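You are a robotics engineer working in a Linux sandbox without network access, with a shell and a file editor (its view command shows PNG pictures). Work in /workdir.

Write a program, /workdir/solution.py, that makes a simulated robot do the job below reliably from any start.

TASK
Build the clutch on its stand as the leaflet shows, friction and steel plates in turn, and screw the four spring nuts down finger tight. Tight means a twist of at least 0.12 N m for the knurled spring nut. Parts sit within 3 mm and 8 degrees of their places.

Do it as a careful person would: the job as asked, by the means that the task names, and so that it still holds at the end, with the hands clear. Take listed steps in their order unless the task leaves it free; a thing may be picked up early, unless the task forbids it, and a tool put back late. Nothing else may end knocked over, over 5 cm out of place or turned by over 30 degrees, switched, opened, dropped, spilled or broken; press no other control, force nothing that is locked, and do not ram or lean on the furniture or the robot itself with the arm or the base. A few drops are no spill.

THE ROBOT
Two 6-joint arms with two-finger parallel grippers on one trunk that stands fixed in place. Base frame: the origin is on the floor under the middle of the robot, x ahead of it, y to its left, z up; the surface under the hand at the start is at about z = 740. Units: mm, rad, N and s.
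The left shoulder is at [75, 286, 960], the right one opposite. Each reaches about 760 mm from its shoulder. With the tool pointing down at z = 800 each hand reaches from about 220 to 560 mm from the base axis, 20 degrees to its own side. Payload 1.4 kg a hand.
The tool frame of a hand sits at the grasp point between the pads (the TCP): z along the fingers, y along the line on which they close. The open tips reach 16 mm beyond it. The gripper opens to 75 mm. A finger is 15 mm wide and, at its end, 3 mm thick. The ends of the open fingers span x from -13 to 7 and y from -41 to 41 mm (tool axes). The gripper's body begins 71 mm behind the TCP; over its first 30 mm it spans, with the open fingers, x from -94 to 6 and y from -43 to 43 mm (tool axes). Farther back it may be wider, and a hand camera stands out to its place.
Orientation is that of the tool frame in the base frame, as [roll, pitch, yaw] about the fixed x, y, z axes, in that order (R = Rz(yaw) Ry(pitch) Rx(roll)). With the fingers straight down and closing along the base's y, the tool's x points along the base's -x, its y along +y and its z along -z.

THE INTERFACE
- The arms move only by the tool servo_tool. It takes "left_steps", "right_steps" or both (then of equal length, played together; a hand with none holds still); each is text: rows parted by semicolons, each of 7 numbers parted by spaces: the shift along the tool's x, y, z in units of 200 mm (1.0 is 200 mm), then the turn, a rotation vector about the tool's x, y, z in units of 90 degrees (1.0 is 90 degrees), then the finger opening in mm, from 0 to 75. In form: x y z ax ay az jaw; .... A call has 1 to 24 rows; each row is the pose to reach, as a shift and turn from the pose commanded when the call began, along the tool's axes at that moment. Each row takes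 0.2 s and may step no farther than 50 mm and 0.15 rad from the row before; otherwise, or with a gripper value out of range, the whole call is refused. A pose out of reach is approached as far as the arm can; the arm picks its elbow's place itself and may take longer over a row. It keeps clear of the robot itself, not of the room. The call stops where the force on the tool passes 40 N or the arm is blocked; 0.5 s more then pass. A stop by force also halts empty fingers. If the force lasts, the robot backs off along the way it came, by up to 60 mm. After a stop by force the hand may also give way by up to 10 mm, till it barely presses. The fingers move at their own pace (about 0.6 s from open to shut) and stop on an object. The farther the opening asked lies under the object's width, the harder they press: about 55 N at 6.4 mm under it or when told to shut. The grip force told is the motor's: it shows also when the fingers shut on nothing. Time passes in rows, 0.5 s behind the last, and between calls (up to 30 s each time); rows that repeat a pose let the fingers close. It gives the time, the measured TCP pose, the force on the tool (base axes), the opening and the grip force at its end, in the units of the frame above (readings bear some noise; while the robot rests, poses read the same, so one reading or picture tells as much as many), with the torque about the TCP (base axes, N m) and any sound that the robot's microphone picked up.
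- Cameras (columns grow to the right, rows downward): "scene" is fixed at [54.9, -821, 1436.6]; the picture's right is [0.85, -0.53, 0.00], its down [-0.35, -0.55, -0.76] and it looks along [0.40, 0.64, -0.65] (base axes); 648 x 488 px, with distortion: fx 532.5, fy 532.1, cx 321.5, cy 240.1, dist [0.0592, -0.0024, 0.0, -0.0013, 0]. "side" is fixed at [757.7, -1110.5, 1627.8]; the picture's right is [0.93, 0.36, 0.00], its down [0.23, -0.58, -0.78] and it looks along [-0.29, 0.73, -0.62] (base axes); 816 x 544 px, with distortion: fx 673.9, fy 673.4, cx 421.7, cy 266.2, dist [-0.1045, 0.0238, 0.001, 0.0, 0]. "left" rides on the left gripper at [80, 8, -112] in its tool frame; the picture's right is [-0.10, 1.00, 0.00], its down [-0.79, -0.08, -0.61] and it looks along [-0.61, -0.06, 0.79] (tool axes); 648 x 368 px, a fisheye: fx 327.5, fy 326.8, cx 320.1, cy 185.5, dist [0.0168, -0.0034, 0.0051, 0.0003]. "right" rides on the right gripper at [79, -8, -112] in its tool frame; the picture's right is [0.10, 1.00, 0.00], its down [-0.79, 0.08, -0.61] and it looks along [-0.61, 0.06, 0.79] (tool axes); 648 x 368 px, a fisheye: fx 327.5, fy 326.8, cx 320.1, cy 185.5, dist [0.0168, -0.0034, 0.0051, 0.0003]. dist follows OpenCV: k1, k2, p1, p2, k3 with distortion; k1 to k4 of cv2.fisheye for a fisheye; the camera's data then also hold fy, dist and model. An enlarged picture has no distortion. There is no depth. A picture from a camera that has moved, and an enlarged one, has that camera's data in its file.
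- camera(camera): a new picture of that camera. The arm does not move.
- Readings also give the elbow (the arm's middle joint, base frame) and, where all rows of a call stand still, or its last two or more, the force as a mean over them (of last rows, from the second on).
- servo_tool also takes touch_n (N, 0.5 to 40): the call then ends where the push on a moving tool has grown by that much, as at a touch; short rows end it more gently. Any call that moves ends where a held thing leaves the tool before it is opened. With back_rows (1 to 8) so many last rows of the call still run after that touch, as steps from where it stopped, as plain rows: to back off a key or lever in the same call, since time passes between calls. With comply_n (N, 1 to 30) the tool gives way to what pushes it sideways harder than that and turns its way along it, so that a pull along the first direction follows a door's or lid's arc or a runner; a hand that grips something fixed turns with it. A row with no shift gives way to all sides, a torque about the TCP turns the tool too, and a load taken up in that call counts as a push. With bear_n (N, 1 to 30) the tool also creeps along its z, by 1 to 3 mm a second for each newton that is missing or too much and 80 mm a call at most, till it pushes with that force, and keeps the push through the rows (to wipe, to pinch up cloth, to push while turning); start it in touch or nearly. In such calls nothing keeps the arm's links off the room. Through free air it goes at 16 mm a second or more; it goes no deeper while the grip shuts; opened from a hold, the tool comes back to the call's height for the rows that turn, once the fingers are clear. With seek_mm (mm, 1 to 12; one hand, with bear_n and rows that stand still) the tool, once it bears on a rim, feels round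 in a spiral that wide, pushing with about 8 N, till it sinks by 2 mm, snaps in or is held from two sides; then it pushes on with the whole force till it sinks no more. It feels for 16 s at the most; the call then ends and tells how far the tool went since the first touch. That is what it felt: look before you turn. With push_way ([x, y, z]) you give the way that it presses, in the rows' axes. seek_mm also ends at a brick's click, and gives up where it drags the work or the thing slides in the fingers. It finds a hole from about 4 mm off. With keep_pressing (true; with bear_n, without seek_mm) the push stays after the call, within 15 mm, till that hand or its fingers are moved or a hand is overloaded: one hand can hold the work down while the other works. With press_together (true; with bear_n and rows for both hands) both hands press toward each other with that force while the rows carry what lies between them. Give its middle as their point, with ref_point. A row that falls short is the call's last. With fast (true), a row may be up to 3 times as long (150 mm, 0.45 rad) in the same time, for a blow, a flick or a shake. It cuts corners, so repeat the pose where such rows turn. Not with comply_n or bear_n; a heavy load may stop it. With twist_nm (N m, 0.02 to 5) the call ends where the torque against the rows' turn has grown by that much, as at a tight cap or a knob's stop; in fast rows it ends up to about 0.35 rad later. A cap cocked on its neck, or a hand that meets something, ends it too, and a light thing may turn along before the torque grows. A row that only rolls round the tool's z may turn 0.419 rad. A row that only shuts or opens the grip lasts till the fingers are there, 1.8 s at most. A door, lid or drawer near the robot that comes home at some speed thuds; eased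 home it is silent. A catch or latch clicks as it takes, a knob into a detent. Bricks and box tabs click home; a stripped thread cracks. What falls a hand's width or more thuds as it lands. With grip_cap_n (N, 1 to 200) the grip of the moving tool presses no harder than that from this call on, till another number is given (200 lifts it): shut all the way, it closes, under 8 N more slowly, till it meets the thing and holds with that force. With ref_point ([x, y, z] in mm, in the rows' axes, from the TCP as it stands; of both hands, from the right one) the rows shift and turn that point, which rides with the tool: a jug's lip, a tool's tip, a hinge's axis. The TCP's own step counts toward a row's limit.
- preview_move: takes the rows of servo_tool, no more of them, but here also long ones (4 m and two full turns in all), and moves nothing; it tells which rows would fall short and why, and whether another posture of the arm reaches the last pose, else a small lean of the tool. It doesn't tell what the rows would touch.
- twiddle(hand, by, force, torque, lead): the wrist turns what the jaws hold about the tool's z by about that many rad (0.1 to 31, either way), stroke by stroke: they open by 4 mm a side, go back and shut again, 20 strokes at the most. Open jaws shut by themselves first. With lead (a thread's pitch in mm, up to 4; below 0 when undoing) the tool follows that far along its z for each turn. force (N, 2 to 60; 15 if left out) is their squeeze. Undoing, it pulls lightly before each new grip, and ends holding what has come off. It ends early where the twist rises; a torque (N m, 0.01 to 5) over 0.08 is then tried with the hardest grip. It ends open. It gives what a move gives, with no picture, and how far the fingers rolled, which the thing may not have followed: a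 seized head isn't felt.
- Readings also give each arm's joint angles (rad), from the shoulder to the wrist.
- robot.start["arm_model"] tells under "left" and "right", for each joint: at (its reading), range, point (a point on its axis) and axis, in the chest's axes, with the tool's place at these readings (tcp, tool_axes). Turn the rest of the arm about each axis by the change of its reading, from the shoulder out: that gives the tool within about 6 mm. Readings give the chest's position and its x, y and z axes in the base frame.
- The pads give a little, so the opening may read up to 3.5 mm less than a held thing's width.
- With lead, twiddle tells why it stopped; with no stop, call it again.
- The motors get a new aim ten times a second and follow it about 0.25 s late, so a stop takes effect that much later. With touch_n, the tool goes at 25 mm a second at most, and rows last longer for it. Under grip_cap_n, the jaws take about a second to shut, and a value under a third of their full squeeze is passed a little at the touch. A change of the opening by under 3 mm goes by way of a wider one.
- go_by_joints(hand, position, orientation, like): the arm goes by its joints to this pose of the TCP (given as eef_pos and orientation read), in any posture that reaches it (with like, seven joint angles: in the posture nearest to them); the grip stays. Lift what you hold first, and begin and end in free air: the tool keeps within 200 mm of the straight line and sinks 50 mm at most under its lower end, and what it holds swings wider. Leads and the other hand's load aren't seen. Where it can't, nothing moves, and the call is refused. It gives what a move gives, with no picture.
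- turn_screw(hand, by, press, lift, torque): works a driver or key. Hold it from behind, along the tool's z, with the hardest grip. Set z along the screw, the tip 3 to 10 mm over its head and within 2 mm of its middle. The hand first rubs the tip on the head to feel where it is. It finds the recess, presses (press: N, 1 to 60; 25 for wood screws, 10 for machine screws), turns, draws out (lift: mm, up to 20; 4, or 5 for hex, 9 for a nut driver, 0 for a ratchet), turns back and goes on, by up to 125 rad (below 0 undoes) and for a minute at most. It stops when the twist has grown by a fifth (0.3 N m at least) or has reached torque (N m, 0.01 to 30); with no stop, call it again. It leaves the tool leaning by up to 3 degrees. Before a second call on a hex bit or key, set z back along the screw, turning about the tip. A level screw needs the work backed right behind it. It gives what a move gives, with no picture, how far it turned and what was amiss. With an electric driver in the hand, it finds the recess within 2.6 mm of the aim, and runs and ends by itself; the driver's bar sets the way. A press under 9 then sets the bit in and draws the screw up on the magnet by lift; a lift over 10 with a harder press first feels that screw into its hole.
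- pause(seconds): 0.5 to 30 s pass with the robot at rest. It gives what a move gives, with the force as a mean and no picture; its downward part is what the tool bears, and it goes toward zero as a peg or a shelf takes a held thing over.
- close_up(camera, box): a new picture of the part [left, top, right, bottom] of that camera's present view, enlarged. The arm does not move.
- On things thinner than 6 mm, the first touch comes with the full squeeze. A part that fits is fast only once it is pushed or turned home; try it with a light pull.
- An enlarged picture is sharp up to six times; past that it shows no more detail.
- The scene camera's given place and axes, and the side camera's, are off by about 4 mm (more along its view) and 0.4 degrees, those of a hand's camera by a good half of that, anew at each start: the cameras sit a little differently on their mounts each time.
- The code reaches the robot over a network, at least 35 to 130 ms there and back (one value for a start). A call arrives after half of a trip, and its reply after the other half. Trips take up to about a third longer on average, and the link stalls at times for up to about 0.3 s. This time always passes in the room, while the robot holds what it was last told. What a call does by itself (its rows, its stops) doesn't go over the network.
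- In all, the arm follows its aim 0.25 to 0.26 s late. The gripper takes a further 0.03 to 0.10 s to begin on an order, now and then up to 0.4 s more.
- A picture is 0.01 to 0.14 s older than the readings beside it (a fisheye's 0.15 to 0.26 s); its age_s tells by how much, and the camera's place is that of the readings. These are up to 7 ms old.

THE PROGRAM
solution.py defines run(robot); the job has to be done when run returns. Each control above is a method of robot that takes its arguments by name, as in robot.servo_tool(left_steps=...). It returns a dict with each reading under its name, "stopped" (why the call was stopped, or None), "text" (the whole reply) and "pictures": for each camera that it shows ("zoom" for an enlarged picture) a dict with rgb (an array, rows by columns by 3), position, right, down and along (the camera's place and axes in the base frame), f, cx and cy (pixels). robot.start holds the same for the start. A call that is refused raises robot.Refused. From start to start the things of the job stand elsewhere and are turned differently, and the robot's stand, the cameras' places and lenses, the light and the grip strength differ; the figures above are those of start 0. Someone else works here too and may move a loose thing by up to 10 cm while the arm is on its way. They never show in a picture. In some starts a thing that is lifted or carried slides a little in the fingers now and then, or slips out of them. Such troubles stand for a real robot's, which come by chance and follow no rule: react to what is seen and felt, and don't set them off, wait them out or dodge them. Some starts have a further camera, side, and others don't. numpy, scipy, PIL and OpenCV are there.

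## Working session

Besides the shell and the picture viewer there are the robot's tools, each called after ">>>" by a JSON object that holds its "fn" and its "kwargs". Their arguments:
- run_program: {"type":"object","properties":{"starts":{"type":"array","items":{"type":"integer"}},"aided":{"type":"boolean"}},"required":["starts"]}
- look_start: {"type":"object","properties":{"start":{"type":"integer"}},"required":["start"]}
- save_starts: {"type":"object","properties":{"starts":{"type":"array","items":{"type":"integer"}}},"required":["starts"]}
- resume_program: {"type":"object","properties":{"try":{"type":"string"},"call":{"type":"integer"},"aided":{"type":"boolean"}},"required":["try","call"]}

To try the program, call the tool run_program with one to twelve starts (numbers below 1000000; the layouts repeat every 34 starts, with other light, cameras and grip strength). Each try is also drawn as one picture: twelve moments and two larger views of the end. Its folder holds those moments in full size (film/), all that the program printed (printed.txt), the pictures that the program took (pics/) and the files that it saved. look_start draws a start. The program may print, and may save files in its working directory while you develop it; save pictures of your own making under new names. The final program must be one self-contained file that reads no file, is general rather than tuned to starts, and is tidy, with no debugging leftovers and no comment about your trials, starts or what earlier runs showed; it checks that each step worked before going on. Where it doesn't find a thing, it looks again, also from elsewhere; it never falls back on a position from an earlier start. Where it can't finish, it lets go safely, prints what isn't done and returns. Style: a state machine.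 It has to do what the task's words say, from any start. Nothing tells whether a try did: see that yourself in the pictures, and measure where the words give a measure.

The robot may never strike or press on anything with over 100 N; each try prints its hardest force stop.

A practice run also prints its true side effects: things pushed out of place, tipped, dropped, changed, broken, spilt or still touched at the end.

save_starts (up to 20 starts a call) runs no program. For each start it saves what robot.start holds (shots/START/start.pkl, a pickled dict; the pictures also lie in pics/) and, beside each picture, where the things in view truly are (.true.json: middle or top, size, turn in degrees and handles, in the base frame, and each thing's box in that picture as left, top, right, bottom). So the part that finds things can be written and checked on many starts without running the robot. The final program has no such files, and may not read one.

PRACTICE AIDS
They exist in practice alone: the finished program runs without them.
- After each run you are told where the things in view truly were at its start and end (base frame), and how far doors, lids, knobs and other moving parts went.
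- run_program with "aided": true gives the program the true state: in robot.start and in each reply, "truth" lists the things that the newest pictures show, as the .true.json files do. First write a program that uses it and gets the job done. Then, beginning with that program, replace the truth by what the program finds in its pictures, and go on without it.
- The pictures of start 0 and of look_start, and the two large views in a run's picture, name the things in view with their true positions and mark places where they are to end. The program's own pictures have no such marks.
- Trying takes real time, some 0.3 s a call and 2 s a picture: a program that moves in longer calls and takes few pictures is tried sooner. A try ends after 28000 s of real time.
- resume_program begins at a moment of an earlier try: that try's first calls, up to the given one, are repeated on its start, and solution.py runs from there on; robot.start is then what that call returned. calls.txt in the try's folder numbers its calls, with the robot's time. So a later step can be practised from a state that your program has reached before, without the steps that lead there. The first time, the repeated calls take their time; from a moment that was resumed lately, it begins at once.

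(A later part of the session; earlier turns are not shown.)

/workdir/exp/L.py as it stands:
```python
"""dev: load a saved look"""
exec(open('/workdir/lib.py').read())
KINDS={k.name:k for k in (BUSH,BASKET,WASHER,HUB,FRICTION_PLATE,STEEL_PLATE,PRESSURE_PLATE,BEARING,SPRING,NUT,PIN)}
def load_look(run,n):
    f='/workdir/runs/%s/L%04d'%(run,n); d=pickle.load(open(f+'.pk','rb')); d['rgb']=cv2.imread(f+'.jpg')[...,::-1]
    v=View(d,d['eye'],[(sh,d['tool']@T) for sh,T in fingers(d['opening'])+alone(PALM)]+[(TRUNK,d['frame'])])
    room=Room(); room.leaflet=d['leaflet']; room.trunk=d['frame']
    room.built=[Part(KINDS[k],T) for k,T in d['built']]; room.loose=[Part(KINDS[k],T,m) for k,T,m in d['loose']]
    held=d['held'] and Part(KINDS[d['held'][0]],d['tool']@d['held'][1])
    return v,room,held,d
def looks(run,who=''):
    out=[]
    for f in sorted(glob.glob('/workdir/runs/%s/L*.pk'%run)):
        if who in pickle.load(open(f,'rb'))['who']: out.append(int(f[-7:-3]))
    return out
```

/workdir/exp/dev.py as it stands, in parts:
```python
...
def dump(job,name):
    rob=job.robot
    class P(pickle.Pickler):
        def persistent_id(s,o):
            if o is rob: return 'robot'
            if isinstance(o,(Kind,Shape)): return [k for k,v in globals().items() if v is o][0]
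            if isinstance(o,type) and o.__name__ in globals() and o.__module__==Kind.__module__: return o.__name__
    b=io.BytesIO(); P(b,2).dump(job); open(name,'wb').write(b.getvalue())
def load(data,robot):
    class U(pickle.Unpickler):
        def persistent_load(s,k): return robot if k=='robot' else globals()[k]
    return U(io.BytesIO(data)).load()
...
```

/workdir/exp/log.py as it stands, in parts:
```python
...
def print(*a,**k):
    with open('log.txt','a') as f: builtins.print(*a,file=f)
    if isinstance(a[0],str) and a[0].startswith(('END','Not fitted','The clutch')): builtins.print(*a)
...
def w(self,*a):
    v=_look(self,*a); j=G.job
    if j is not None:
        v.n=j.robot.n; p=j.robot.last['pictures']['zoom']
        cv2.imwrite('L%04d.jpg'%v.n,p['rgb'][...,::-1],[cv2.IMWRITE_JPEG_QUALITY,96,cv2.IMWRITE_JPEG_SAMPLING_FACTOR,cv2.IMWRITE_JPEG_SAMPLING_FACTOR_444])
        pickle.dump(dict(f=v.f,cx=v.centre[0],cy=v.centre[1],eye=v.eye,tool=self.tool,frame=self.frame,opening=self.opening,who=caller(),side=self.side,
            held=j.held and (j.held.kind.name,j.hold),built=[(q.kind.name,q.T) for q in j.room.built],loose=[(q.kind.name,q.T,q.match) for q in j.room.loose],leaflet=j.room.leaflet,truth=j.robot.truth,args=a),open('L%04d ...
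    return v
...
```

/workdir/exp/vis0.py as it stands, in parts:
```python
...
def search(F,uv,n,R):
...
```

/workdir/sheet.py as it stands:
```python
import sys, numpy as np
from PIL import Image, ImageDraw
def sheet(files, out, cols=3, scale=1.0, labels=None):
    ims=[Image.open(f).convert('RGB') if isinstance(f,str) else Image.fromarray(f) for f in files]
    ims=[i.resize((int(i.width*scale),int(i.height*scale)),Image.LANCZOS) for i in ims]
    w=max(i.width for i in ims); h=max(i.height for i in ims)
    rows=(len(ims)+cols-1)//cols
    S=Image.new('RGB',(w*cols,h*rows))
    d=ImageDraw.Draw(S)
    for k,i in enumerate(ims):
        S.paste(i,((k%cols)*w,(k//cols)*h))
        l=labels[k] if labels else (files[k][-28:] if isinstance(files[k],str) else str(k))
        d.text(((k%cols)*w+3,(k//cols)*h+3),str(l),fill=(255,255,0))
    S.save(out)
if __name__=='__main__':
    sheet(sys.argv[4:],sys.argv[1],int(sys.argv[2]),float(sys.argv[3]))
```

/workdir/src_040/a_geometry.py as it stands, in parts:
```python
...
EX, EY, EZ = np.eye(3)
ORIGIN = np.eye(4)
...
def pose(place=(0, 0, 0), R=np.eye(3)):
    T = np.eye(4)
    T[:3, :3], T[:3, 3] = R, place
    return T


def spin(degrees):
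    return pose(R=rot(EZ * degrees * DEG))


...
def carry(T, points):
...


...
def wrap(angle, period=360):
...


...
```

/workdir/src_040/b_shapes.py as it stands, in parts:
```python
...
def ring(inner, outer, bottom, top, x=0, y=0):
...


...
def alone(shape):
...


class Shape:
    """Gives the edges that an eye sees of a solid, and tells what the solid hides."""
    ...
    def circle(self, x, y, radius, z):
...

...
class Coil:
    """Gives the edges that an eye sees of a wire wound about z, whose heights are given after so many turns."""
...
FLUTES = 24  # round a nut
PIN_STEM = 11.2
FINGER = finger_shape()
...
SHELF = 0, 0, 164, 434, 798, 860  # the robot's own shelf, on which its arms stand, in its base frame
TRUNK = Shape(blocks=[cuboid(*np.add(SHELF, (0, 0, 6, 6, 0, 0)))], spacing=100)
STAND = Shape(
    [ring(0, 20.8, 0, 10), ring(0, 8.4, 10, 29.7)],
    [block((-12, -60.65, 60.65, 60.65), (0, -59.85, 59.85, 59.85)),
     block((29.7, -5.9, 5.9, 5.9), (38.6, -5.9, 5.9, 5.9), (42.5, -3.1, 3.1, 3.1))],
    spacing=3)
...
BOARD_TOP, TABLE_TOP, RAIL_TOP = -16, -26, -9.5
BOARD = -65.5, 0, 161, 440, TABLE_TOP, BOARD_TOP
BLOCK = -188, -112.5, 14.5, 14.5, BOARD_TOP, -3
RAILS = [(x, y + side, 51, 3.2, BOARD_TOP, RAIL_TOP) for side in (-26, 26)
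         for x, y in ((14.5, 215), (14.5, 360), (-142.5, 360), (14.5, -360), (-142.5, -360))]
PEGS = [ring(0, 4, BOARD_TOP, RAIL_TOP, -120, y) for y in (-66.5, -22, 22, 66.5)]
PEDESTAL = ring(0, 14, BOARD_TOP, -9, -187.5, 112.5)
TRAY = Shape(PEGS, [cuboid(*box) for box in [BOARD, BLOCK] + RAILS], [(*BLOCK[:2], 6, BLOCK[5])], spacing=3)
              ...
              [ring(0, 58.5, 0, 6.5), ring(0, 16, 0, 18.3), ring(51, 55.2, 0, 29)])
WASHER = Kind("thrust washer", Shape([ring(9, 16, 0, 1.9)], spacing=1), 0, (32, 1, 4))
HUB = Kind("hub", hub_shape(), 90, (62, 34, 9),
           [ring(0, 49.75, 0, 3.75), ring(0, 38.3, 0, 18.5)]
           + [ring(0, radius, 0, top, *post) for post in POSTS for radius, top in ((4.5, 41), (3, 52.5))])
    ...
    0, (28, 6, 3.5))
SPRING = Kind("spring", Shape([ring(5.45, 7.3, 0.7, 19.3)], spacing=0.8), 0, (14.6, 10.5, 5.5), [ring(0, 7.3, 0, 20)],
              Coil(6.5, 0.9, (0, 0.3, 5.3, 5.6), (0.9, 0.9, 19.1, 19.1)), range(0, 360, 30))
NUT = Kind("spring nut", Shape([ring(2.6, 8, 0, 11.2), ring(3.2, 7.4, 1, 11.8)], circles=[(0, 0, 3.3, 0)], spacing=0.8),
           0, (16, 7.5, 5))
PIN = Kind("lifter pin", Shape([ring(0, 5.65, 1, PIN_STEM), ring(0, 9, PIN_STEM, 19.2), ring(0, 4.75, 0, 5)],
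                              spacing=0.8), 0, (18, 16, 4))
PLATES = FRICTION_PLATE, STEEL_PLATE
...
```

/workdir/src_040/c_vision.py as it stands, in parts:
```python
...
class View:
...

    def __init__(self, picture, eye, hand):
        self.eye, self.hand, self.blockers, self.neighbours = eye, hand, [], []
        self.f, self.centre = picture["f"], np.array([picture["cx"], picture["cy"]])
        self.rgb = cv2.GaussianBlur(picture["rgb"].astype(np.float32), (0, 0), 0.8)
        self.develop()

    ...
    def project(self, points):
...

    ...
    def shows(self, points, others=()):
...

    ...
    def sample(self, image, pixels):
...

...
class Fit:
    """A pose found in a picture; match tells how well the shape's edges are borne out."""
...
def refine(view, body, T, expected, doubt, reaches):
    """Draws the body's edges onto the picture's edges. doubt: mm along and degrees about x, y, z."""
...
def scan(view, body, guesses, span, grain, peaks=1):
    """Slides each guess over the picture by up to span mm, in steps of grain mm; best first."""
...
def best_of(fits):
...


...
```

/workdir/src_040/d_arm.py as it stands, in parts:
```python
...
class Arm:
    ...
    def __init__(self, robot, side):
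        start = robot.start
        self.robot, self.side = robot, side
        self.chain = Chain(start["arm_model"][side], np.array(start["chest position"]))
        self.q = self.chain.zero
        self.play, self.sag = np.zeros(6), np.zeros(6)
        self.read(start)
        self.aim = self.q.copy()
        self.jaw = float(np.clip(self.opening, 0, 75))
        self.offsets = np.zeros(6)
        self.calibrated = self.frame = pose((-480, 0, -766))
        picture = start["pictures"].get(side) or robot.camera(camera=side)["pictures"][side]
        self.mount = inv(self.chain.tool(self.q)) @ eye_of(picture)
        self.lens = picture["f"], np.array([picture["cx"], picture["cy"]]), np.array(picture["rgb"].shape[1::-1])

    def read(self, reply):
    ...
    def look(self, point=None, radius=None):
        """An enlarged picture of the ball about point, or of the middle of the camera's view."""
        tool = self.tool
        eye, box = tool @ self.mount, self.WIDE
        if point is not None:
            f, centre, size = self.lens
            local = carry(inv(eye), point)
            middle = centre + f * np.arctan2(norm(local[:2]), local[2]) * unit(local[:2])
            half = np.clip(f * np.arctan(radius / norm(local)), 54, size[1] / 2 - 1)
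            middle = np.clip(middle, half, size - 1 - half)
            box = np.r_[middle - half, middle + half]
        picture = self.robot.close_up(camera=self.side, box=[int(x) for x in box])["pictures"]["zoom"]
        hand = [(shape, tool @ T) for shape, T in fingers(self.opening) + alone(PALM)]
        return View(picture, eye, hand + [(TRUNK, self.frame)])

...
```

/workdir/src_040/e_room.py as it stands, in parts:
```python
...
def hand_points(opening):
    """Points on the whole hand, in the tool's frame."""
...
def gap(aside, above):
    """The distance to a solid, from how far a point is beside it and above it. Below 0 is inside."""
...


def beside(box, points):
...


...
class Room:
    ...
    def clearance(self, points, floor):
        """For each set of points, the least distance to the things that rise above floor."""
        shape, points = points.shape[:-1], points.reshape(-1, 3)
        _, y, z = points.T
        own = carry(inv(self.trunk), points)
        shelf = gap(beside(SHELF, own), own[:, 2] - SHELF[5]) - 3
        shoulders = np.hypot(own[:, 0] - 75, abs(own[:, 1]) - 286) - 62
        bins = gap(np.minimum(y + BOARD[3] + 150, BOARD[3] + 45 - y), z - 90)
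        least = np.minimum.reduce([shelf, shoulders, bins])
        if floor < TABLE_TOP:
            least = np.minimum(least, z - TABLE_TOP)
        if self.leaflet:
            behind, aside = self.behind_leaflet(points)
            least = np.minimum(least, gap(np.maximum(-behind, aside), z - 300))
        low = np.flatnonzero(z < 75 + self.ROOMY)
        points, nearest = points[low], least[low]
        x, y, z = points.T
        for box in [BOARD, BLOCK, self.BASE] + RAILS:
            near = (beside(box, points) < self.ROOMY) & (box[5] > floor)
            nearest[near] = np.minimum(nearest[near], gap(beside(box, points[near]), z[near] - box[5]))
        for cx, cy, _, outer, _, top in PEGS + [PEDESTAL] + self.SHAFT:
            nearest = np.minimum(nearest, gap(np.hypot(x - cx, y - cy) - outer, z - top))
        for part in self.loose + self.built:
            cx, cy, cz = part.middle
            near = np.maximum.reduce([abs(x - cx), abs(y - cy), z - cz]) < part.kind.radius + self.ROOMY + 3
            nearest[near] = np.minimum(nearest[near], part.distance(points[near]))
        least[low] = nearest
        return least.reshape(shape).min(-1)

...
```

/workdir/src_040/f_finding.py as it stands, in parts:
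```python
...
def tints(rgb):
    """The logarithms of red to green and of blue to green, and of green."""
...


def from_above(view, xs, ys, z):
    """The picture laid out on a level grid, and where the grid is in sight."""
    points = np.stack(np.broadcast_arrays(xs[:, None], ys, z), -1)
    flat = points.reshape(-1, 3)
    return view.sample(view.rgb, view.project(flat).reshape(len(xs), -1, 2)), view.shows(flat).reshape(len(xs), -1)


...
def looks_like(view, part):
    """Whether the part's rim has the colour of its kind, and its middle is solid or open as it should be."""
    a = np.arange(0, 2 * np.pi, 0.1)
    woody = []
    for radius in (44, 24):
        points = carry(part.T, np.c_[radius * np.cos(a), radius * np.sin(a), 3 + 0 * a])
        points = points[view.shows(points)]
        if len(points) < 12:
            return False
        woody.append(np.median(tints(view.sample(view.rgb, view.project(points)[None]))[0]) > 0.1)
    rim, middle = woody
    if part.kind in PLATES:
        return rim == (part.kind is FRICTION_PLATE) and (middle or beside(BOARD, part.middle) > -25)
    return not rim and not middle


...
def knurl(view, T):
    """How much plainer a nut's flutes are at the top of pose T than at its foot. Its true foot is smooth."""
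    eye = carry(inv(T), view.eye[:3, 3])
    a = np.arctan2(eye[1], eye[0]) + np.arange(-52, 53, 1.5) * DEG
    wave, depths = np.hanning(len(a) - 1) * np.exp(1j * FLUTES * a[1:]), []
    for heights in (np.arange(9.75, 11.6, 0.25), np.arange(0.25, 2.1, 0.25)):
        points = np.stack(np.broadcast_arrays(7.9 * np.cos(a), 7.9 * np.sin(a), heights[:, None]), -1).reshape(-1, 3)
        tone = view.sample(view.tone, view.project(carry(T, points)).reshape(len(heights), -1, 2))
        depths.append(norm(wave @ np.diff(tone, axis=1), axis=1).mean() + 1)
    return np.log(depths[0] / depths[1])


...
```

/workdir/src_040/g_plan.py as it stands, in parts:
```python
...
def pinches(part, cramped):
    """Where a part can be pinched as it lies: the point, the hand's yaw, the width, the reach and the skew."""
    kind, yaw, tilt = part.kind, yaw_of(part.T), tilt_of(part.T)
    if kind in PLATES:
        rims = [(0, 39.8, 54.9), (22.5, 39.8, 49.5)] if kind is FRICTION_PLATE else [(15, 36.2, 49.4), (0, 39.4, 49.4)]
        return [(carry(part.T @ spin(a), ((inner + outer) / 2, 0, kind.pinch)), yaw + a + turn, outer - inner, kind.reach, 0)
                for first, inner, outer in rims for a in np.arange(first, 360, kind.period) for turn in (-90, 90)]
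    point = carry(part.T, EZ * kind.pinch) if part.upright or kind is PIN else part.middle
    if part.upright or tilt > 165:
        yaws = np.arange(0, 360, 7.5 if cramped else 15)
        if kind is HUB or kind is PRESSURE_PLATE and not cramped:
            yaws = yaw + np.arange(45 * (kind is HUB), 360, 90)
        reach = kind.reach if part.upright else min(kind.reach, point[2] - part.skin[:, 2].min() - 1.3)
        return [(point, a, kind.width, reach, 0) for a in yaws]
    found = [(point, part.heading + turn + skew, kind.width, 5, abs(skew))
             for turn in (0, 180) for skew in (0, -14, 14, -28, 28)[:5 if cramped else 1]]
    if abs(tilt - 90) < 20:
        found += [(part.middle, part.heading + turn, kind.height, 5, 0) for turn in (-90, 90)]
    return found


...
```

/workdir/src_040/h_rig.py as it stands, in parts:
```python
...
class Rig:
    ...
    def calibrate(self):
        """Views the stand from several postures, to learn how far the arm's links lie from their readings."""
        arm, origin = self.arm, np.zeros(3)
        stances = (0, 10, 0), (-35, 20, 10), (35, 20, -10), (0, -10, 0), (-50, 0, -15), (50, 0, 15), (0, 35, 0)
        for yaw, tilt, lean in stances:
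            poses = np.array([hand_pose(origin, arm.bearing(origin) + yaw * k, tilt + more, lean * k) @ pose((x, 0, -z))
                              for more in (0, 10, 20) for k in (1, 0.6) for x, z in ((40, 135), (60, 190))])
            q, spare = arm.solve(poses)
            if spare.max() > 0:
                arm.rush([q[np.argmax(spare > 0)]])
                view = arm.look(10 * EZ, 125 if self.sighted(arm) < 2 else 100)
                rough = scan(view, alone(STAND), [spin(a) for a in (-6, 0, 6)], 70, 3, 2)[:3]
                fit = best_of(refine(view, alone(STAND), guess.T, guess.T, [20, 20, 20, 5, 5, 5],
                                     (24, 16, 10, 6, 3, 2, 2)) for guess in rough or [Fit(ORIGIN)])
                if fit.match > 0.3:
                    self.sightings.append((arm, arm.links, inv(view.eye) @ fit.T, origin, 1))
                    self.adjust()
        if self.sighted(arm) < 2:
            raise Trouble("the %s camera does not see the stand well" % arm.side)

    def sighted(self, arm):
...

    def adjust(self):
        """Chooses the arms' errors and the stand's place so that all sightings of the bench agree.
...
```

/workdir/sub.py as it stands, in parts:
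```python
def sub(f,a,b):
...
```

View /workdir/v/a.png

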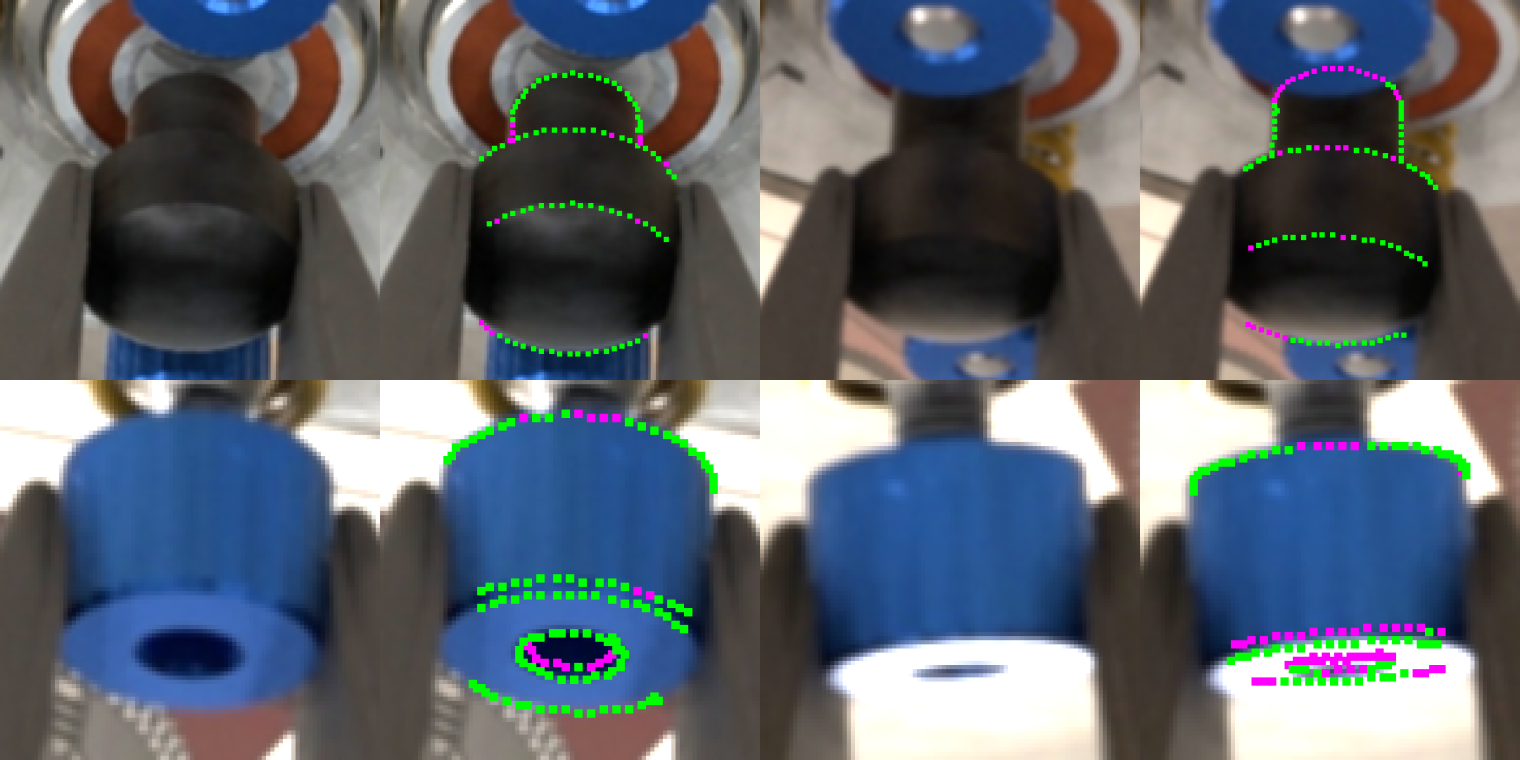

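```bash
cd /workdir && cat exp/r15.py | head -40; cat exp/r14.py | head -40; cat exp/r16.py | head -40; ls exp | tr '\n' ' '
```

```text
exec(open('/workdir/exp/L.py').read())
import re
ims=[]
for r,n in (('63',1179),('38',994),('41',1217),('41',1219),('43',963),('51',1011),('54',1348)):
    v,room,held,d=load_look('039_start'+r,n)
    register(v,room.assembly,25*EZ,(5,5,4,1,1,0.1),10)
    step=STEPS[-1]; seat=step.datum(room); v.neighbours=room.assembly
    f=find_placed(v,step,seat)
    T=flipped(PIN,raised(f.T,11.2))
    g=locate(v,alone(PIN.shape),T,[3,3,3,3,3,4],5,(0,),tries=3)
    print(r,n,'right %.2f %d'%(f.match,f.count),f.T[:3,3],'flipped %.2f %d'%(g.match,g.count),g.T[:3,3])
# nuts
for run in sorted(glob.glob('runs/039_*')):
    out=[]; st=''; tight=False
    for l in open(run+'/log.txt'):
        if l.startswith('['):
            w=l.split(); prev,st,k=st,w[4],int(w[3][1:])
        m=re.match(r'\s+L(\d+) placed m=([\d.]+) n=\d+ \[(.*?)\]',l)
        if m and 15<=k<19:
            n=int(m[1]); v,room,held,d=load_look(run[5:],n)
            register(v,room.assembly,25*EZ,(5,5,4,1,1,0.1),10); v.neighbours=room.assembly
            p=[p for p in room.loose if p.on_stand and p.kind is NUT][-1]; seat=raised(p.T,60.5-p.T[2,3])
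            f=find_placed(v,STEPS[15],seat)
            out.append('%d%s z%.1f k%.2f'%(n,'T' if prev=='SCREW' else '',f.T[2,3],knurl(v,f.T)))
    print(run[14:],'; '.join(out[:24]))
import sys,glob
src=sys.argv[1]
exec(open('/workdir/exp/L.py').read().replace("exec(open('/workdir/lib.py').read())","exec(open('/workdir/lib.py').read().replace('/workdir/src/','/workdir/%s/'))"%src))
NAMES={'bronze bush':BUSH,'clutch basket':BASKET,'thrust washer':WASHER,'clutch hub':HUB,'friction plate':FRICTION_PLATE,'steel plate':STEEL_PLATE,'pressure plate':PRESSURE_PLATE,'release bearing':BEARING,'clutch spring':SPRING,'lifter pin':PIN}
for run in sorted(glob.glob('runs/039_*')):
    r=run[5:]; n0=int(r[9:])%34; TT={}
    for f in glob.glob(f'/workdir/shots/{n0}/pics/*.true.json'):
        for t in json.load(open(f))['things']: TT[(t['name'],tuple(t['centre']))]=t
    TT=list(TT.values()); w=[t for t in TT if t['name']=='thrust washer'][0]['centre']; S=np.array([w[0]+187,w[1]-112,766.])
    first=int(sorted(glob.glob(run+'/s*_CHOOSE.pkl'))[0].split('/s')[-1][:4])
    ns=[n for n in looks(r,'glance') if n<=first]
    later=[n for n in looks(r) if n>first]; leaf=load_look(r,later[0])[1].leaflet
    j=Job.__new__(Job); j.room=None
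    for n in ns:
        v,room,held,d=load_look(r,n)
        if j.room is None: j.room=room; room.leaflet=leaf
        register(v,room.fixture,v.at_height(v.project(carry(d['tool'],[[0,0,0]])+0*EZ),BOARD_TOP)[0] if 0 else v.eye[:3,3]+370*(d['tool'][:3,:3]@Rig.SIGHT),[10,10,4,1,1,1.5],25,1.5)
        j.notice(v)
    out=[]; left=list(j.room.loose)
    for t in TT:
        if t['name'] not in NAMES: continue
        c=np.array(t['centre'])-S; m=[p for p in left if p.kind is NAMES[t['name']] and norm((p.middle-c)[:2])<14]
        if m: left.remove(m[0])
        else: out.append('MISS %s%s'%(t['name'],c[:2]))
    print(r[9:],len(ns),'nuts',sum(p.kind is NUT for p in left),*out,*['EXTRA %s%s m%.2f'%(p.kind.name,p.middle.round(),p.match) for p in left if p.kind is not NUT])
exec(open('/workdir/exp/L.py').read())
import sys,re
class A: pass
for run in sys.argv[1:]:
    run='039_start'+run; out=[]; last=-9; kind=None
    picks=[(int(m[1]),m[2].replace('_',' ')) for m in re.finditer(r'\[(\d+)\].* PICK \w+ (\w+)\[',open('runs/%s/log.txt'%run).read())]
    for n in looks(run,'home_on_part'):
        v,room,held,d=load_look(run,n); j=Fitter.__new__(Fitter); j.room=room; j.arm=A(); j.arm.frame=np.eye(4); j.arm.look=lambda *a:v
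        part=min(room.loose,key=lambda p:norm(p.middle-d['args'][0])); first=d['args'][1]>part.kind.radius+15; m0=part.middle
        t=time.time()
        try:
            r=j.home_on_part(part,first); s=carry(j.arm.frame,m0)-m0
            if not r or not first and norm(s)>4 or abs(yaw_of(j.arm.frame))>7: out.append('%d %s %s %s %s yaw%.0f t%.0f'%(n,part.kind.name,first,r,s.round(1),yaw_of(j.arm.frame),tilt_of(part.T)))
        except Trouble as e: out.append('%d %s'%(n,e))
    print(run,len(looks(run,'home_on_part')),'; '.join(out),flush=True)
005_start0.pkl 005_start19.pkl J.py L.py a1.py a2.py a3.py a4.py a5.py a6.py a7.py a8.py a9.py b1.py b2.pkl b2.py b3.py b4.py b5.pkl b5.py b6.py b7.py b8.py bias.py c1.py c2.py c3.py c4.py c5.py c6.py c7.py c8.py c9.py core0.py dev.py f1.pkl f1.py f2.py f3.py f4.py g1.py g2.py g3.py h1.py h2.py h3.py h4.py k1.py kd.py lay.py log.py m1.py m2.py mock2.py mv.py n1.py n2.py n3.py n4.py names.py p1.py p2.py q1.py r1.py r10.py r11.py r12.py r13.py r14.py r15.py r16.py r2.py r3.py r4.py r5.py r6.py r7.py r8.py r9.py s1.py s2.py shapes0.py stall.py t1.py t2.py v1.py v10.py v2.py v3.py v4.py v5.py v6.py v7.py v8.py v9.py vis0.py x.py 
```

```bash
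cd /workdir && cat > /tmp/e1.py <<'P'
from sub import sub
sub('src/b_shapes.py','''Shape([ring(9, 16, 0, 1.9)], spacing=1), 0, (32, 1, 4))''','''Shape([ring(8.95, 15.6, 0, 1.85)], spacing=1), 0, (31.5, 1, 4))''')
sub('src/b_shapes.py','''Shape([ring(5.45, 7.3, 0.7, 19.3)], spacing=0.8), 0, (14.6, 10.5, 5.5), [ring(0, 7.3, 0, 20)],
              Coil(6.5, 0.9, (0, 0.3, 5.3, 5.6), (0.9, 0.9, 19.1, 19.1)), range(0, 360, 30))''','''Shape([ring(5.4, 7.2, 0.8, 19.2)], spacing=0.8), 0, (14.6, 10.5, 5.5), [ring(0, 7.3, 0, 20)],
              Coil(6.37, 0.87, (0, 0.3, 5.3, 5.65), (1.05, 1.05, 19, 19)), range(0, 360, 30))''')
sub('src/b_shapes.py','''Shape([ring(2.6, 8, 0, 11.2), ring(3.2, 7.4, 1, 11.8)], circles=[(0, 0, 3.3, 0)], spacing=0.8),
           0, (16, 7.5, 5))''','''Shape([ring(2.9, 7.92, 0, 10.3), ring(2.9, 7.32, 1, 10.9)], spacing=0.8), 0, (16, 7, 4.5))''')
sub('src/b_shapes.py','''Shape([ring(0, 5.65, 1, PIN_STEM), ring(0, 9, PIN_STEM, 19.2), ring(0, 4.75, 0, 5)],
                              spacing=0.8), 0, (18, 16, 4))''','''Shape([ring(0, 5.4, 1, PIN_STEM), ring(0, 9, PIN_STEM, 19.05)], spacing=0.8), 0, (18, 16, 4),
           [ring(0, 5.8, 0, PIN_STEM), ring(0, 9, PIN_STEM, 19.3)])''')
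sub('src/b_shapes.py','PIN_STEM = 11.2','PIN_STEM = 11.1')
sub('src/b_shapes.py','PEDESTAL = ring(0, 14, BOARD_TOP, -9, -187.5, 112.5)','PEDESTAL = -187.5, 112.5, 11.3, 11.3, BOARD_TOP, -9')
sub('src/e_room.py','for box in [BOARD, BLOCK, self.BASE] + RAILS:','for box in [BOARD, BLOCK, PEDESTAL, self.BASE] + RAILS:')
sub('src/e_room.py','PEGS + [PEDESTAL] + self.SHAFT','PEGS + self.SHAFT')
sub('src/g_plan.py','''            yaws = yaw + np.arange(45 * (kind is HUB), 360, 90)
''','''            yaws = yaw + np.arange(45 * (kind is HUB), 360, 90)
        elif kind is WASHER:
            yaws = yaws[abs(wrap(yaws, 90)) < 20]
''')
sub('src/f_finding.py','(np.arange(9.75, 11.6, 0.25), np.arange(0.25, 2.1, 0.25))','(np.arange(8.9, 10.7, 0.25), np.arange(0.25, 2.1, 0.25))')
# white balance
sub('src/c_vision.py','''    def __init__(self, picture, eye, hand):''','''    def __init__(self, picture, eye, hand, gains):''')
sub('src/c_vision.py','''picture["rgb"].astype(np.float32), (0, 0), 0.8)''','''(picture["rgb"] * gains).astype(np.float32), (0, 0), 0.8)''')
sub('src/d_arm.py','''[(TRUNK, self.frame)])''','''[(TRUNK, self.frame)], self.gains)''')
sub('src/d_arm.py','''        self.offsets = np.zeros(6)
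''','''        self.offsets = np.zeros(6)
        self.gains = np.ones(3)  # that undo the camera's colour cast
''')
sub('src/f_finding.py','''def from_above(''','''def colour_cast(view, stand):
    """How much redder and bluer than it is the picture shows the board's wood about the stand, as logarithms."""
    points = carry(stand, Shape().circle(0, 0, 92, BOARD_TOP)[:, :3])
    points = points[view.shows(points, [(STAND, stand)])]
    red, blue, _ = np.median(tints(view.sample(view.rgb, view.project(points)[None])), axis=(1, 2))
    return np.array([red - 0.18, 0, blue + 0.3])


def from_above('''.replace('Shape().circle','STAND.circle'))
sub('src/f_finding.py','''        woody.append(np.median(tints(view.sample(view.rgb, view.project(points)[None]))[0]) > 0.1)''','''        red, blue, _ = tints(view.sample(view.rgb, view.project(points)[None]))
        woody.append(np.median(red - blue) > 0.25)''')
sub('src/h_rig.py','''                    self.adjust()
        if self.sighted''','''                    self.adjust()
                    arm.gains = arm.gains / np.exp(colour_cast(view, fit.T) / self.sighted(arm))
        if self.sighted''')
sub('exp/log.py','side=self.side,\n','side=self.side,gains=self.gains,\n')
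sub('exp/L.py','''+[(TRUNK,d['frame'])])
''','''+[(TRUNK,d['frame'])],d['gains'] if 'gains' in d else np.ones(3) if raw else old_gains(run)[d['side']])
''')
sub('exp/L.py','def load_look(run,n):','''def old_gains(run,cache={}):
    f='/workdir/runs/%s/gains.pkl'%run
    if run not in cache and not os.path.exists(f):
        c={'left':[],'right':[]}
        for n in range(1,50):
            if not os.path.exists('/workdir/runs/%s/L%04d.pk'%(run,n)): continue
            v,_,_,d=load_look(run,n,True)
            if 'calibrate' not in d['who']: continue
            rough=scan(v,alone(STAND),[spin(a) for a in (-6,0,6)],70,3,2)[:3]
            fit=best_of(refine(v,alone(STAND),g.T,g.T,[20,20,20,5,5,5],(24,16,10,6,3,2,2)) for g in rough or [Fit(ORIGIN)])
            if fit.match>.3: c[d['side']].append(colour_cast(v,fit.T))
        pickle.dump({k:np.exp(-np.mean(x,0)) if x else np.ones(3) for k,x in c.items()},open(f,'wb'))
    if run not in cache: cache[run]=pickle.load(open(f,'rb'))
    return cache[run]
def load_look(run,n,raw=False):''')
P
python3 /tmp/e1.py; cat exp/dev.py | head -70; cat > exp/w1.py <<'P'
exec(open('/workdir/exp/L.py').read())
for run in sorted(glob.glob('runs/'+sys.argv[1])): print(run[5:],old_gains(run[5:]))
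P
(python3 exp/w1.py '039*' > v/n.txt &  python3 exp/w1.py '040*' > v/s.txt; wait); cat v/n.txt v/s.txt
```

```text
import pickle,os,base64,zlib,io,time
np.set_printoptions(precision=1,suppress=True,linewidth=220)
class Rec:
    """logs calls; n counts them as calls.txt does"""
    def __init__(s,r,n=0): s.r=r; s.start=r.start; s.Refused=r.Refused; s.n=n; s.t=0; s.truth=r.start.get('truth'); s.log=[]
    def __getattr__(s,name):
        if name.startswith('__'): raise AttributeError
        def call(**kw):
            r=getattr(s.r,name)(**kw); s.n+=1; s.t=r.get('t',s.t); s.last=r
            if r.get('pictures') and r.get('truth'): s.truth=r['truth']
            if r.get('stopped'): print('  [%d] stopped:'%s.n,r['stopped'])
            return r
        return call
def dump(job,name):
    rob=job.robot
    class P(pickle.Pickler):
        def persistent_id(s,o):
            if o is rob: return 'robot'
            if isinstance(o,(Kind,Shape)): return [k for k,v in globals().items() if v is o][0]
            if isinstance(o,type) and o.__name__ in globals() and o.__module__==Kind.__module__: return o.__name__
    b=io.BytesIO(); P(b,2).dump(job); open(name,'wb').write(b.getvalue())
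def load(data,robot):
    class U(pickle.Unpickler):
        def persistent_load(s,k): return robot if k=='robot' else globals()[k]
    return U(io.BytesIO(data)).load()
def overlay(view,items,name):
    im=np.clip(view.rgb*1.2,0,255).astype(np.uint8)
    for body,T in items:
        P,px,n=view.outline(body,T)
        if not len(P): continue
        off,st=view.nearest_edges(px,n,2)
        for u,o,s in zip(px,off,st):
            x,y=np.round(u).astype(int); im[y:y+2,x:x+2]=(0,255,0) if s>0 and abs(o)<1.0 else (255,0,255)
    cv2.imwrite(name+'.jpg',im[...,::-1])
def show(T): return step_to(np.eye(4),T)/[1,1,1,DEG,DEG,DEG]
039_start34 {'left': array([1.02, 1.  , 1.  ]), 'right': array([1.  , 1.  , 1.02])}
039_start35 {'left': array([1.  , 1.  , 0.95]), 'right': array([1.  , 1.  , 1.01])}
039_start36 {'left': array([1.  , 1.  , 0.95]), 'right': array([0.95, 1.  , 1.02])}
039_start38 {'left': array([1.02, 1.  , 0.99]), 'right': array([0.98, 1.  , 1.03])}
039_start41 {'left': array([0.98, 1.  , 1.07]), 'right': array([1.02, 1.  , 1.04])}
039_start42 {'left': array([0.96, 1.  , 1.11]), 'right': array([0.96, 1.  , 1.1 ])}
039_start43 {'left': array([0.96, 1.  , 1.02]), 'right': array([0.93, 1.  , 1.06])}
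039_start49 {'left': array([1.  , 1.  , 1.03]), 'right': array([0.99, 1.  , 1.05])}
039_start51 {'left': array([0.98, 1.  , 1.05]), 'right': array([0.99, 1.  , 1.06])}
039_start54 {'left': array([1.06, 1.  , 0.92]), 'right': array([1.05, 1.  , 0.96])}
039_start63 {'left': array([1.07, 1.  , 0.96]), 'right': array([1.04, 1.  , 1.  ])}
039_start67 {'left': array([0.99, 1.  , 0.99]), 'right': array([1.01, 1.  , 0.99])}
040_start34 {'left': array([1.02, 1.  , 0.99]), 'right': array([1.  , 1.  , 1.02])}
040_start35 {'left': array([1.  , 1.  , 0.95]), 'right': array([1.  , 1.  , 1.01])}
040_start36 {'left': array([1.  , 1.  , 0.95]), 'right': array([0.95, 1.  , 1.02])}
040_start39 {'left': array([1.  , 1.  , 1.01]), 'right': array([1.09, 1.  , 0.96])}
040_start42 {'left': array([0.96, 1.  , 1.11]), 'right': array([0.96, 1.  , 1.1 ])}
040_start44 {'left': array([1., 1., 1.]), 'right': array([0.99, 1.  , 1.02])}
040_start49 {'left': array([1.  , 1.  , 1.04]), 'right': array([0.99, 1.  , 1.05])}
040_start55 {'left': array([1.01, 1.  , 1.02]), 'right': array([1.01, 1.  , 1.02])}
040_start63 {'left': array([1.07, 1.  , 0.96]), 'right': array([1.04, 1.  , 1.  ])}
040_start67 {'left': array([0.99, 1.  , 0.99]), 'right': array([1.01, 1.  , 0.99])}
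```

```bash
cd /workdir && sed -i "s/for run in sorted(glob.glob('runs\/039_\*')):/for run in sorted(glob.glob('runs\/'+sys.argv[2])):/" exp/r14.py && (python3 exp/r14.py src '039*' > v/n.txt 2>&1 &  python3 exp/r14.py src '040*' > v/s.txt 2>&1; wait); cat v/n.txt v/s.txt
```

```text
34 8 nuts 4 MISS clutch hub[-205. -221.]
35 8 nuts 4
36 8 nuts 4
38 8 nuts 4
41 8 nuts 4 EXTRA lifter pin[ 105. -197.  -17.] m0.64
42 8 nuts 4
43 8 nuts 4
49 8 nuts 4
51 8 nuts 4
54 8 nuts 4
63 8 nuts 4 MISS bronze bush[-221.  -28.]
67 8 nuts 4
34 8 nuts 4 MISS clutch hub[-205. -221.]
35 8 nuts 4
36 8 nuts 4
39 8 nuts 3
42 8 nuts 4
44 8 nuts 4 MISS release bearing[ 86. 103.]
49 8 nuts 4
55 8 nuts 4 EXTRA spring[109. 124. -16.] m0.51
63 8 nuts 4 MISS bronze bush[-221.  -28.]
67 8 nuts 4
```

```bash
cd /workdir && cat > exp/y1.py <<'P'
exec(open('/workdir/lib.py').read())
import re
D=pickle.load(open('runs/042_start67/prev.pkl','rb'))
print(len(D)); print(D[0][0],D[0][3:],D[0][1][:3,3],D[0][2][:3,3])
from collections import Counter
print(Counter(re.sub(r'[-\d.]+','N',d[-1])[:200] for d in D).most_common(8))
P
python3 exp/y1.py; cat solution.py | tail -5; ls runs/042_start67; tail -40 runs/042_start67/solution.py 2>/dev/null
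```

```text
650
right (np.int64(28), np.float64(-50.29015742050907), np.int64(-12), "right hand would fall short: row 3 (row 3: the arm would meet the robot's body; short by 8.0 mm and 0.0 rad; no clear posture reaches the last pose from here; it does with the tool turned by [-0.157, 0.192, 0.052] rad about the base axes)") [255.   -46.87 775.  ] [200.   -46.87 775.  ]
[("right hand would fall short: row N (row N: the arm would meet the robot's body; short by N mm and N rad; no clear posture reaches the last pose from here; it does with the tool turned by [N, N, N] rad", 297), ('every row is in reach', 181), ("right hand would fall short: row N (row N: the arm would meet the robot's body; short by N mm and N rad; no clear posture reaches the last pose from here)", 107), ("left hand would fall short: row N (row N: the arm would meet the robot's body; short by N mm and N rad; no clear posture reaches the last pose from here; it does with the tool turned by [N, N, N] rad ", 33), ("left hand would fall short: row N (row N: the arm would meet the robot's body; short by N mm and N rad; no clear posture reaches the last pose from here)", 11), ("left hand would fall short: row N, N, N (row N: the arm would meet the robot's body; short by N mm and N rad; no clear posture reaches the last pose from here; it does with the tool turned by [N, N, N", 6), ('left hand would fall short: row N (row N: joint N at its end (N is at the shoulder); short by N mm and N rad; no clear posture reaches the last pose from here; it does with the tool turned by [N, N, N', 4), ("left hand would fall short: row N, N (row N: the arm would meet the robot's body; short by N mm and N rad; no clear posture reaches the last pose from here)", 3)]
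        return State.DONE


def run(robot):
    Job(robot).run()
calls.txt
film
film.png
pics
prev.pkl
printed.txt
solution.py
    b=io.BytesIO(); P(b,2).dump(job); open(name,'wb').write(b.getvalue())
def load(data,robot):
    class U(pickle.Unpickler):
        def persistent_load(s,k): return robot if k=='robot' else globals()[k]
    return U(io.BytesIO(data)).load()
def overlay(view,items,name):
    im=np.clip(view.rgb*1.2,0,255).astype(np.uint8)
    for body,T in items:
        P,px,n=view.outline(body,T)
        if not len(P): continue
        off,st=view.nearest_edges(px,n,2)
        for u,o,s in zip(px,off,st):
            x,y=np.round(u).astype(int); im[y:y+2,x:x+2]=(0,255,0) if s>0 and abs(o)<1.0 else (255,0,255)
    cv2.imwrite(name+'.jpg',im[...,::-1])
def show(T): return step_to(np.eye(4),T)/[1,1,1,DEG,DEG,DEG]

def run(robot):
    import re
    rng=np.random.default_rng(0); D=[]
    for side in ('right','left'):
        a=Arm(robot,side); a.frame=np.eye(4); sg=1 if side=='right' else -1
        other=Arm(robot,'left' if side=='right' else 'right'); other.frame=np.eye(4)
        other.rush([other.angles_for([hand_pose((250,420*sg,1010),30*sg)])[0]])
        a.rush([a.angles_for([hand_pose((330,-200*sg,930),10*sg)])[0]])
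        n=0
        while n<(520 if side=='right' else 130):
            y=sg*rng.uniform(-480,200); z=rng.choice([750,756,775,800,830]); tilt=rng.choice([-25,-12,0,15,30,45]); jaw=rng.choice([28,40,75])
            far=np.array([400,y,z]); yaw=a.bearing(np.array([230,y,z]))+rng.uniform(-110,110)
            xs=np.arange(400,140,-5.); P=np.array([hand_pose((x,y,z),yaw,tilt) for x in xs]); q,sp=a.solve(P)
            ok=sp>1
            r=Room(); r.trunk=np.eye(4); own=np.array([carry(T,hand_points(jaw)) for T in P])
            g=np.minimum(gap(beside(SHELF,own),own[...,2]-SHELF[5])-3,np.hypot(own[...,0]-75,abs(own[...,1])-286)-62).min(1)
            k1=np.argmax(g<-8); k0=np.argmax(g<45)
            if k1==0 or not ok[k0:k1].all(): continue
            steps=inv(a.chain.tool(a.aim))@np.array([raised(P[k0],60),P[k0],P[k1]])
            rows=np.c_[steps[:,:3,3]/200,rotvec(steps[:,:3,:3])/(np.pi/2),[jaw]*3]
            try: t=robot.preview_move(**{side+'_steps':'; '.join(' '.join('%.6f'%x for x in r) for r in rows)})['text']
            except robot.Refused as e: t='refused '+str(e)
            D.append((side,P[k0],P[k1],jaw,yaw,tilt,t)); n+=1
    pickle.dump(D,open('prev.pkl','wb'))
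```

```bash
cd /workdir && cat > exp/y1.py <<'P'
exec(open('/workdir/lib.py').read())
import re
D=pickle.load(open('runs/042_start67/prev.pkl','rb'))
def g(T,jaw):
    P=hand_points(jaw); own=carry(T,P); a=gap(beside(SHELF,own),own[...,2]-SHELF[5]); b=np.hypot(own[...,0]-75,abs(own[...,1])-286)-62
    k=np.minimum(a,b).argmin(); return min(a.min(),b.min()),'shelf' if a.min()<b.min() else 'shoulder',P[k],own[k]
rows=[]
for side,far,near,jaw,yaw,tilt,t in D:
    m=re.search(r"short: row 3 \(row 3: the arm would meet the robot's body; short by ([\d.]+)",t)
    if m: T=pose(EX*float(m[1]))@near; rows.append((g(T,jaw),side,T[:3,3],jaw,yaw,tilt,True))
    elif 'every row' in t: rows.append((g(near,jaw),side,near[:3,3],jaw,yaw,tilt,False))
    elif 'body' in t: print('early',side,far[:3,3],jaw,round(yaw),tilt,g(far,jaw),t[26:110])
B=[r for r in rows if r[-1]]; c=np.array([r[0][0] for r in B]); print(len(B),np.percentile(c,[0,10,25,50,75,90,97,100]))
from collections import defaultdict
G=defaultdict(list)
for r in B: G[(r[0][1],)+tuple(np.round(r[0][2][[0,2]]/10)*10)].append(r[0][0])
for k,v in sorted(G.items()): print(k[0],np.array(k[1:]),len(v),np.percentile(v,[0,50,100]))
for r in sorted(B,key=lambda r:-r[0][0])[:22]: print('%.0f'%r[0][0],r[0][1],r[0][2].round(),r[0][3].round(),r[1],r[2].round(),r[3],round(r[4]),r[5])
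P
python3 exp/y1.py
```

```text
early left [250.   192.77 750.  ] 40 -57 -25 (np.float64(44.201254191434316), 'shelf', array([  8., -60., -55.]), array([208.2 , 146.85, 803.23])) : row 1, 2, 3 (row 1: the arm would meet the robot's body; short by 12.0 mm and 0.08
early left [360.   270.77 775.  ] 75 29 45 (np.float64(47.801440920440086), 'shelf', array([ 102.,   20., -122.]), array([211.8 , 211.4 , 789.14])) : row 1, 2, 3 (row 1: the arm would meet the robot's body; short by 8.0 mm and 0.07 
early left [340.   278.71 775.  ] 40 41 45 (np.float64(43.794472444784645), 'shelf', array([ 102.,   20., -122.]), array([207.79, 189.22, 789.14])) : row 1, 2, 3 (row 1: the arm would meet the robot's body; short by 9.0 mm and 0.087
early left [330.   298.35 775.  ] 75 49 45 (np.float64(46.14430805597155), 'shelf', array([ 102.,   20., -122.]), array([210.14, 192.89, 789.14])) : row 1, 2, 3 (row 1: the arm would meet the robot's body; short by 10.0 mm and 0.08
early left [225.   268.46 800.  ] 40 -16 -25 (np.float64(43.189386036761334), 'shelf', array([  6. , -22.6,  15.5]), array([207.19, 250.09, 788.49])) : row 2, 3 (row 2: the arm would meet the robot's body; short by 4.0 mm and 0.0 rad;
early left [360.   152.71 756.  ] 40 0 30 (np.float64(46.60262980620894), 'shelf', array([ 102.,  -20., -122.]), array([210.6 , 133.18, 810.66])) : row 2, 3 (row 2: the arm would meet the robot's body; short by 49.0 mm and 0.0 rad
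early left [365.   203.41 756.  ] 40 23 45 (np.float64(47.25402271208179), 'shelf', array([ 102.,   20., -122.]), array([211.25, 160.39, 770.14])) : row 1, 2, 3 (row 1: the arm would meet the robot's body; short by 15.0 mm and 0.12
early left [360.   163.78 750.  ] 28 -5 30 (np.float64(45.483572891596765), 'shelf', array([ 102.,  -20., -122.]), array([209.48, 157.03, 804.66])) : row 2, 3 (row 2: the arm would meet the robot's body; short by 61.0 mm and 0.0 rad
early left [270.   240.75 775.  ] 40 -69 0 (np.float64(47.08027668741656), 'shelf', array([  8., -60., -55.]), array([211.08, 226.87, 830.  ])) : row 2, 3 (row 2: the arm would meet the robot's body; short by 35.0 mm and 0.0 rad
early left [260.   155.28 800.  ] 28 46 0 (np.float64(47.24628880305667), 'shelf', array([  8.,  60., -55.]), array([211.25, 191.16, 855.  ])) : row 2, 3 (row 2: the arm would meet the robot's body; short by 41.0 mm and 0.0 rad
early left [225.   139.57 800.  ] 75 -5 -25 (np.float64(45.55275587543974), 'shelf', array([  6. , -40.1,  15.5]), array([209.55, 100.67, 788.49])) : row 1, 2, 3 (row 1: the arm would meet the robot's body; short by 7.0 mm and 0.017
early left [370.   187.56 750.  ] 40 -8 45 (np.float64(46.359799177940744), 'shelf', array([ 102.,  -20., -122.]), array([210.36, 189.3 , 764.14])) : row 1, 2, 3 (row 1: the arm would meet the robot's body; short by 17.0 mm and 0.10
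early left [225.   122.08 800.  ] 28 18 -12 (np.float64(45.73787840293636), 'shelf', array([  8.,  60., -55.]), array([209.74, 180.22, 855.46])) : row 1, 2, 3 (row 1: the arm would meet the robot's body; short by 5.0 mm and 0.017
448 [-7.77 -1.22 -0.02  2.12  5.15 13.43 25.87 44.37]
shelf [ -90. -100.] 14 [-4.97 -0.61 24.48]
shelf [-90. -60.] 64 [-5.81  3.43 26.02]
shelf [-90. -40.] 8 [-1.03  3.42  9.71]
shelf [-80. -30.] 4 [ 0.58  6.83 13.52]
shelf [-70. -20.] 4 [ 4.89  8.17 12.86]
shelf [-50. -20.] 4 [ 0.58  4.44 10.99]
shelf [ -40. -100.] 1 [4.59 4.59 4.59]
shelf [-40. -60.] 13 [ 2.03 11.15 17.87]
shelf [-40. -10.] 4 [-1.84  7.62 15.93]
shelf [-30.  -0.] 1 [-4.04 -4.04 -4.04]
shelf [  0. -40.] 2 [ 9.24 17.27 25.3 ]
shelf [  0. -30.] 1 [3.27 3.27 3.27]
shelf [  10. -100.] 24 [-2.4   0.29 44.37]
shelf [ 10. -60.] 112 [-5.    2.17 39.84]
shelf [ 10. -50.] 5 [0.7  2.33 9.46]
shelf [ 10. -40.] 17 [-0.7  12.02 20.48]
shelf [ 10. -30.] 25 [-1.05  2.17 21.39]
shelf [10. 20.] 30 [-4.42  1.76 20.53]
shelf [  90. -100.] 18 [-5.    0.1  19.18]
shelf [ 100. -120.] 81 [-5.18 -0.35 40.42]
shoulder [ -20. -240.] 2 [-1.86 -0.61  0.65]
shoulder [  10. -100.] 1 [8.26 8.26 8.26]
shoulder [ 100. -120.] 13 [-7.77  0.25 28.83]
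44 shelf [   8.  -60. -100.] [208. 207. 840.] left [295. 163. 775.] 75 -65 45
40 shelf [ 102.   20. -122.] [200. 174. 878.] left [300. 203. 756.] 40 27 0
40 shelf [  8. -60. -55.] [204. 271. 805.] left [259. 295. 750.] 75 -70 -12
35 shelf [ 102.   20. -122.] [194. 142. 878.] left [259. 223. 756.] 75 62 0
32 shelf [  8. -60. -55.] [196.  95. 863.] left [265.  66. 830.] 40 -76 45
32 shelf [ 102.  -20. -122.] [196. 145. 830.] left [326.  69. 775.] 28 -38 30
32 shelf [ 102.  -20. -122.] [196. 161. 805.] left [289.  43. 750.] 28 -59 30
31 shelf [  8. -60. -55.] [195. 111. 853.] left [233. 160. 800.] 28 -53 -25
30 shelf [ 102.   20. -122.] [194. 138. 811.] left [299. 246. 756.] 40 54 30
30 shelf [ 102.   20. -122.] [194. 103. 814.] left [289. 231. 800.] 28 60 45
29 shelf [  8. -60. -55.] [193. 135. 830.] left [253. 144. 775.] 28 -73 0
29 shoulder [ 102.   20. -122.] [152. 238. 971.] left [229. 233. 830.] 28 12 -12
29 shelf [ 102.  -20. -122.] [193. 116. 805.] left [342.  97. 750.] 75 -15 30
26 shelf [-94. -60. -55.] [190. 113. 840.] left [284. 194. 830.] 40 -110 -25
26 shelf [  8. -60. -55.] [190. 129. 830.] left [232. 171. 775.] 40 -48 -12
25 shelf [  0. -58. -44.] [187. 117. 870.] left [242. 143. 830.] 75 -82 -25
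25 shelf [  8.  60. -55.] [189. 224. 811.] left [241. 193. 756.] 75 63 -12
24 shelf [ -94.  -60. -100.] [188.  87. 801.] left [289. 185. 750.] 40 -110 -25
24 shelf [ 102.  -20. -122.] [188. 231. 847.] left [259. 120. 756.] 28 -66 15
23 shelf [ 102.  -20. -122.] [179. 133. 878.] left [281. 113. 756.] 40 -22 0
23 shelf [ 102.  -20. -122.] [187. 135. 847.] left [294.  59. 756.] 75 -44 15
21 shelf [  8. -60. -55.] [185. 113. 828.] left [232. 154. 775.] 40 -64 -25
```

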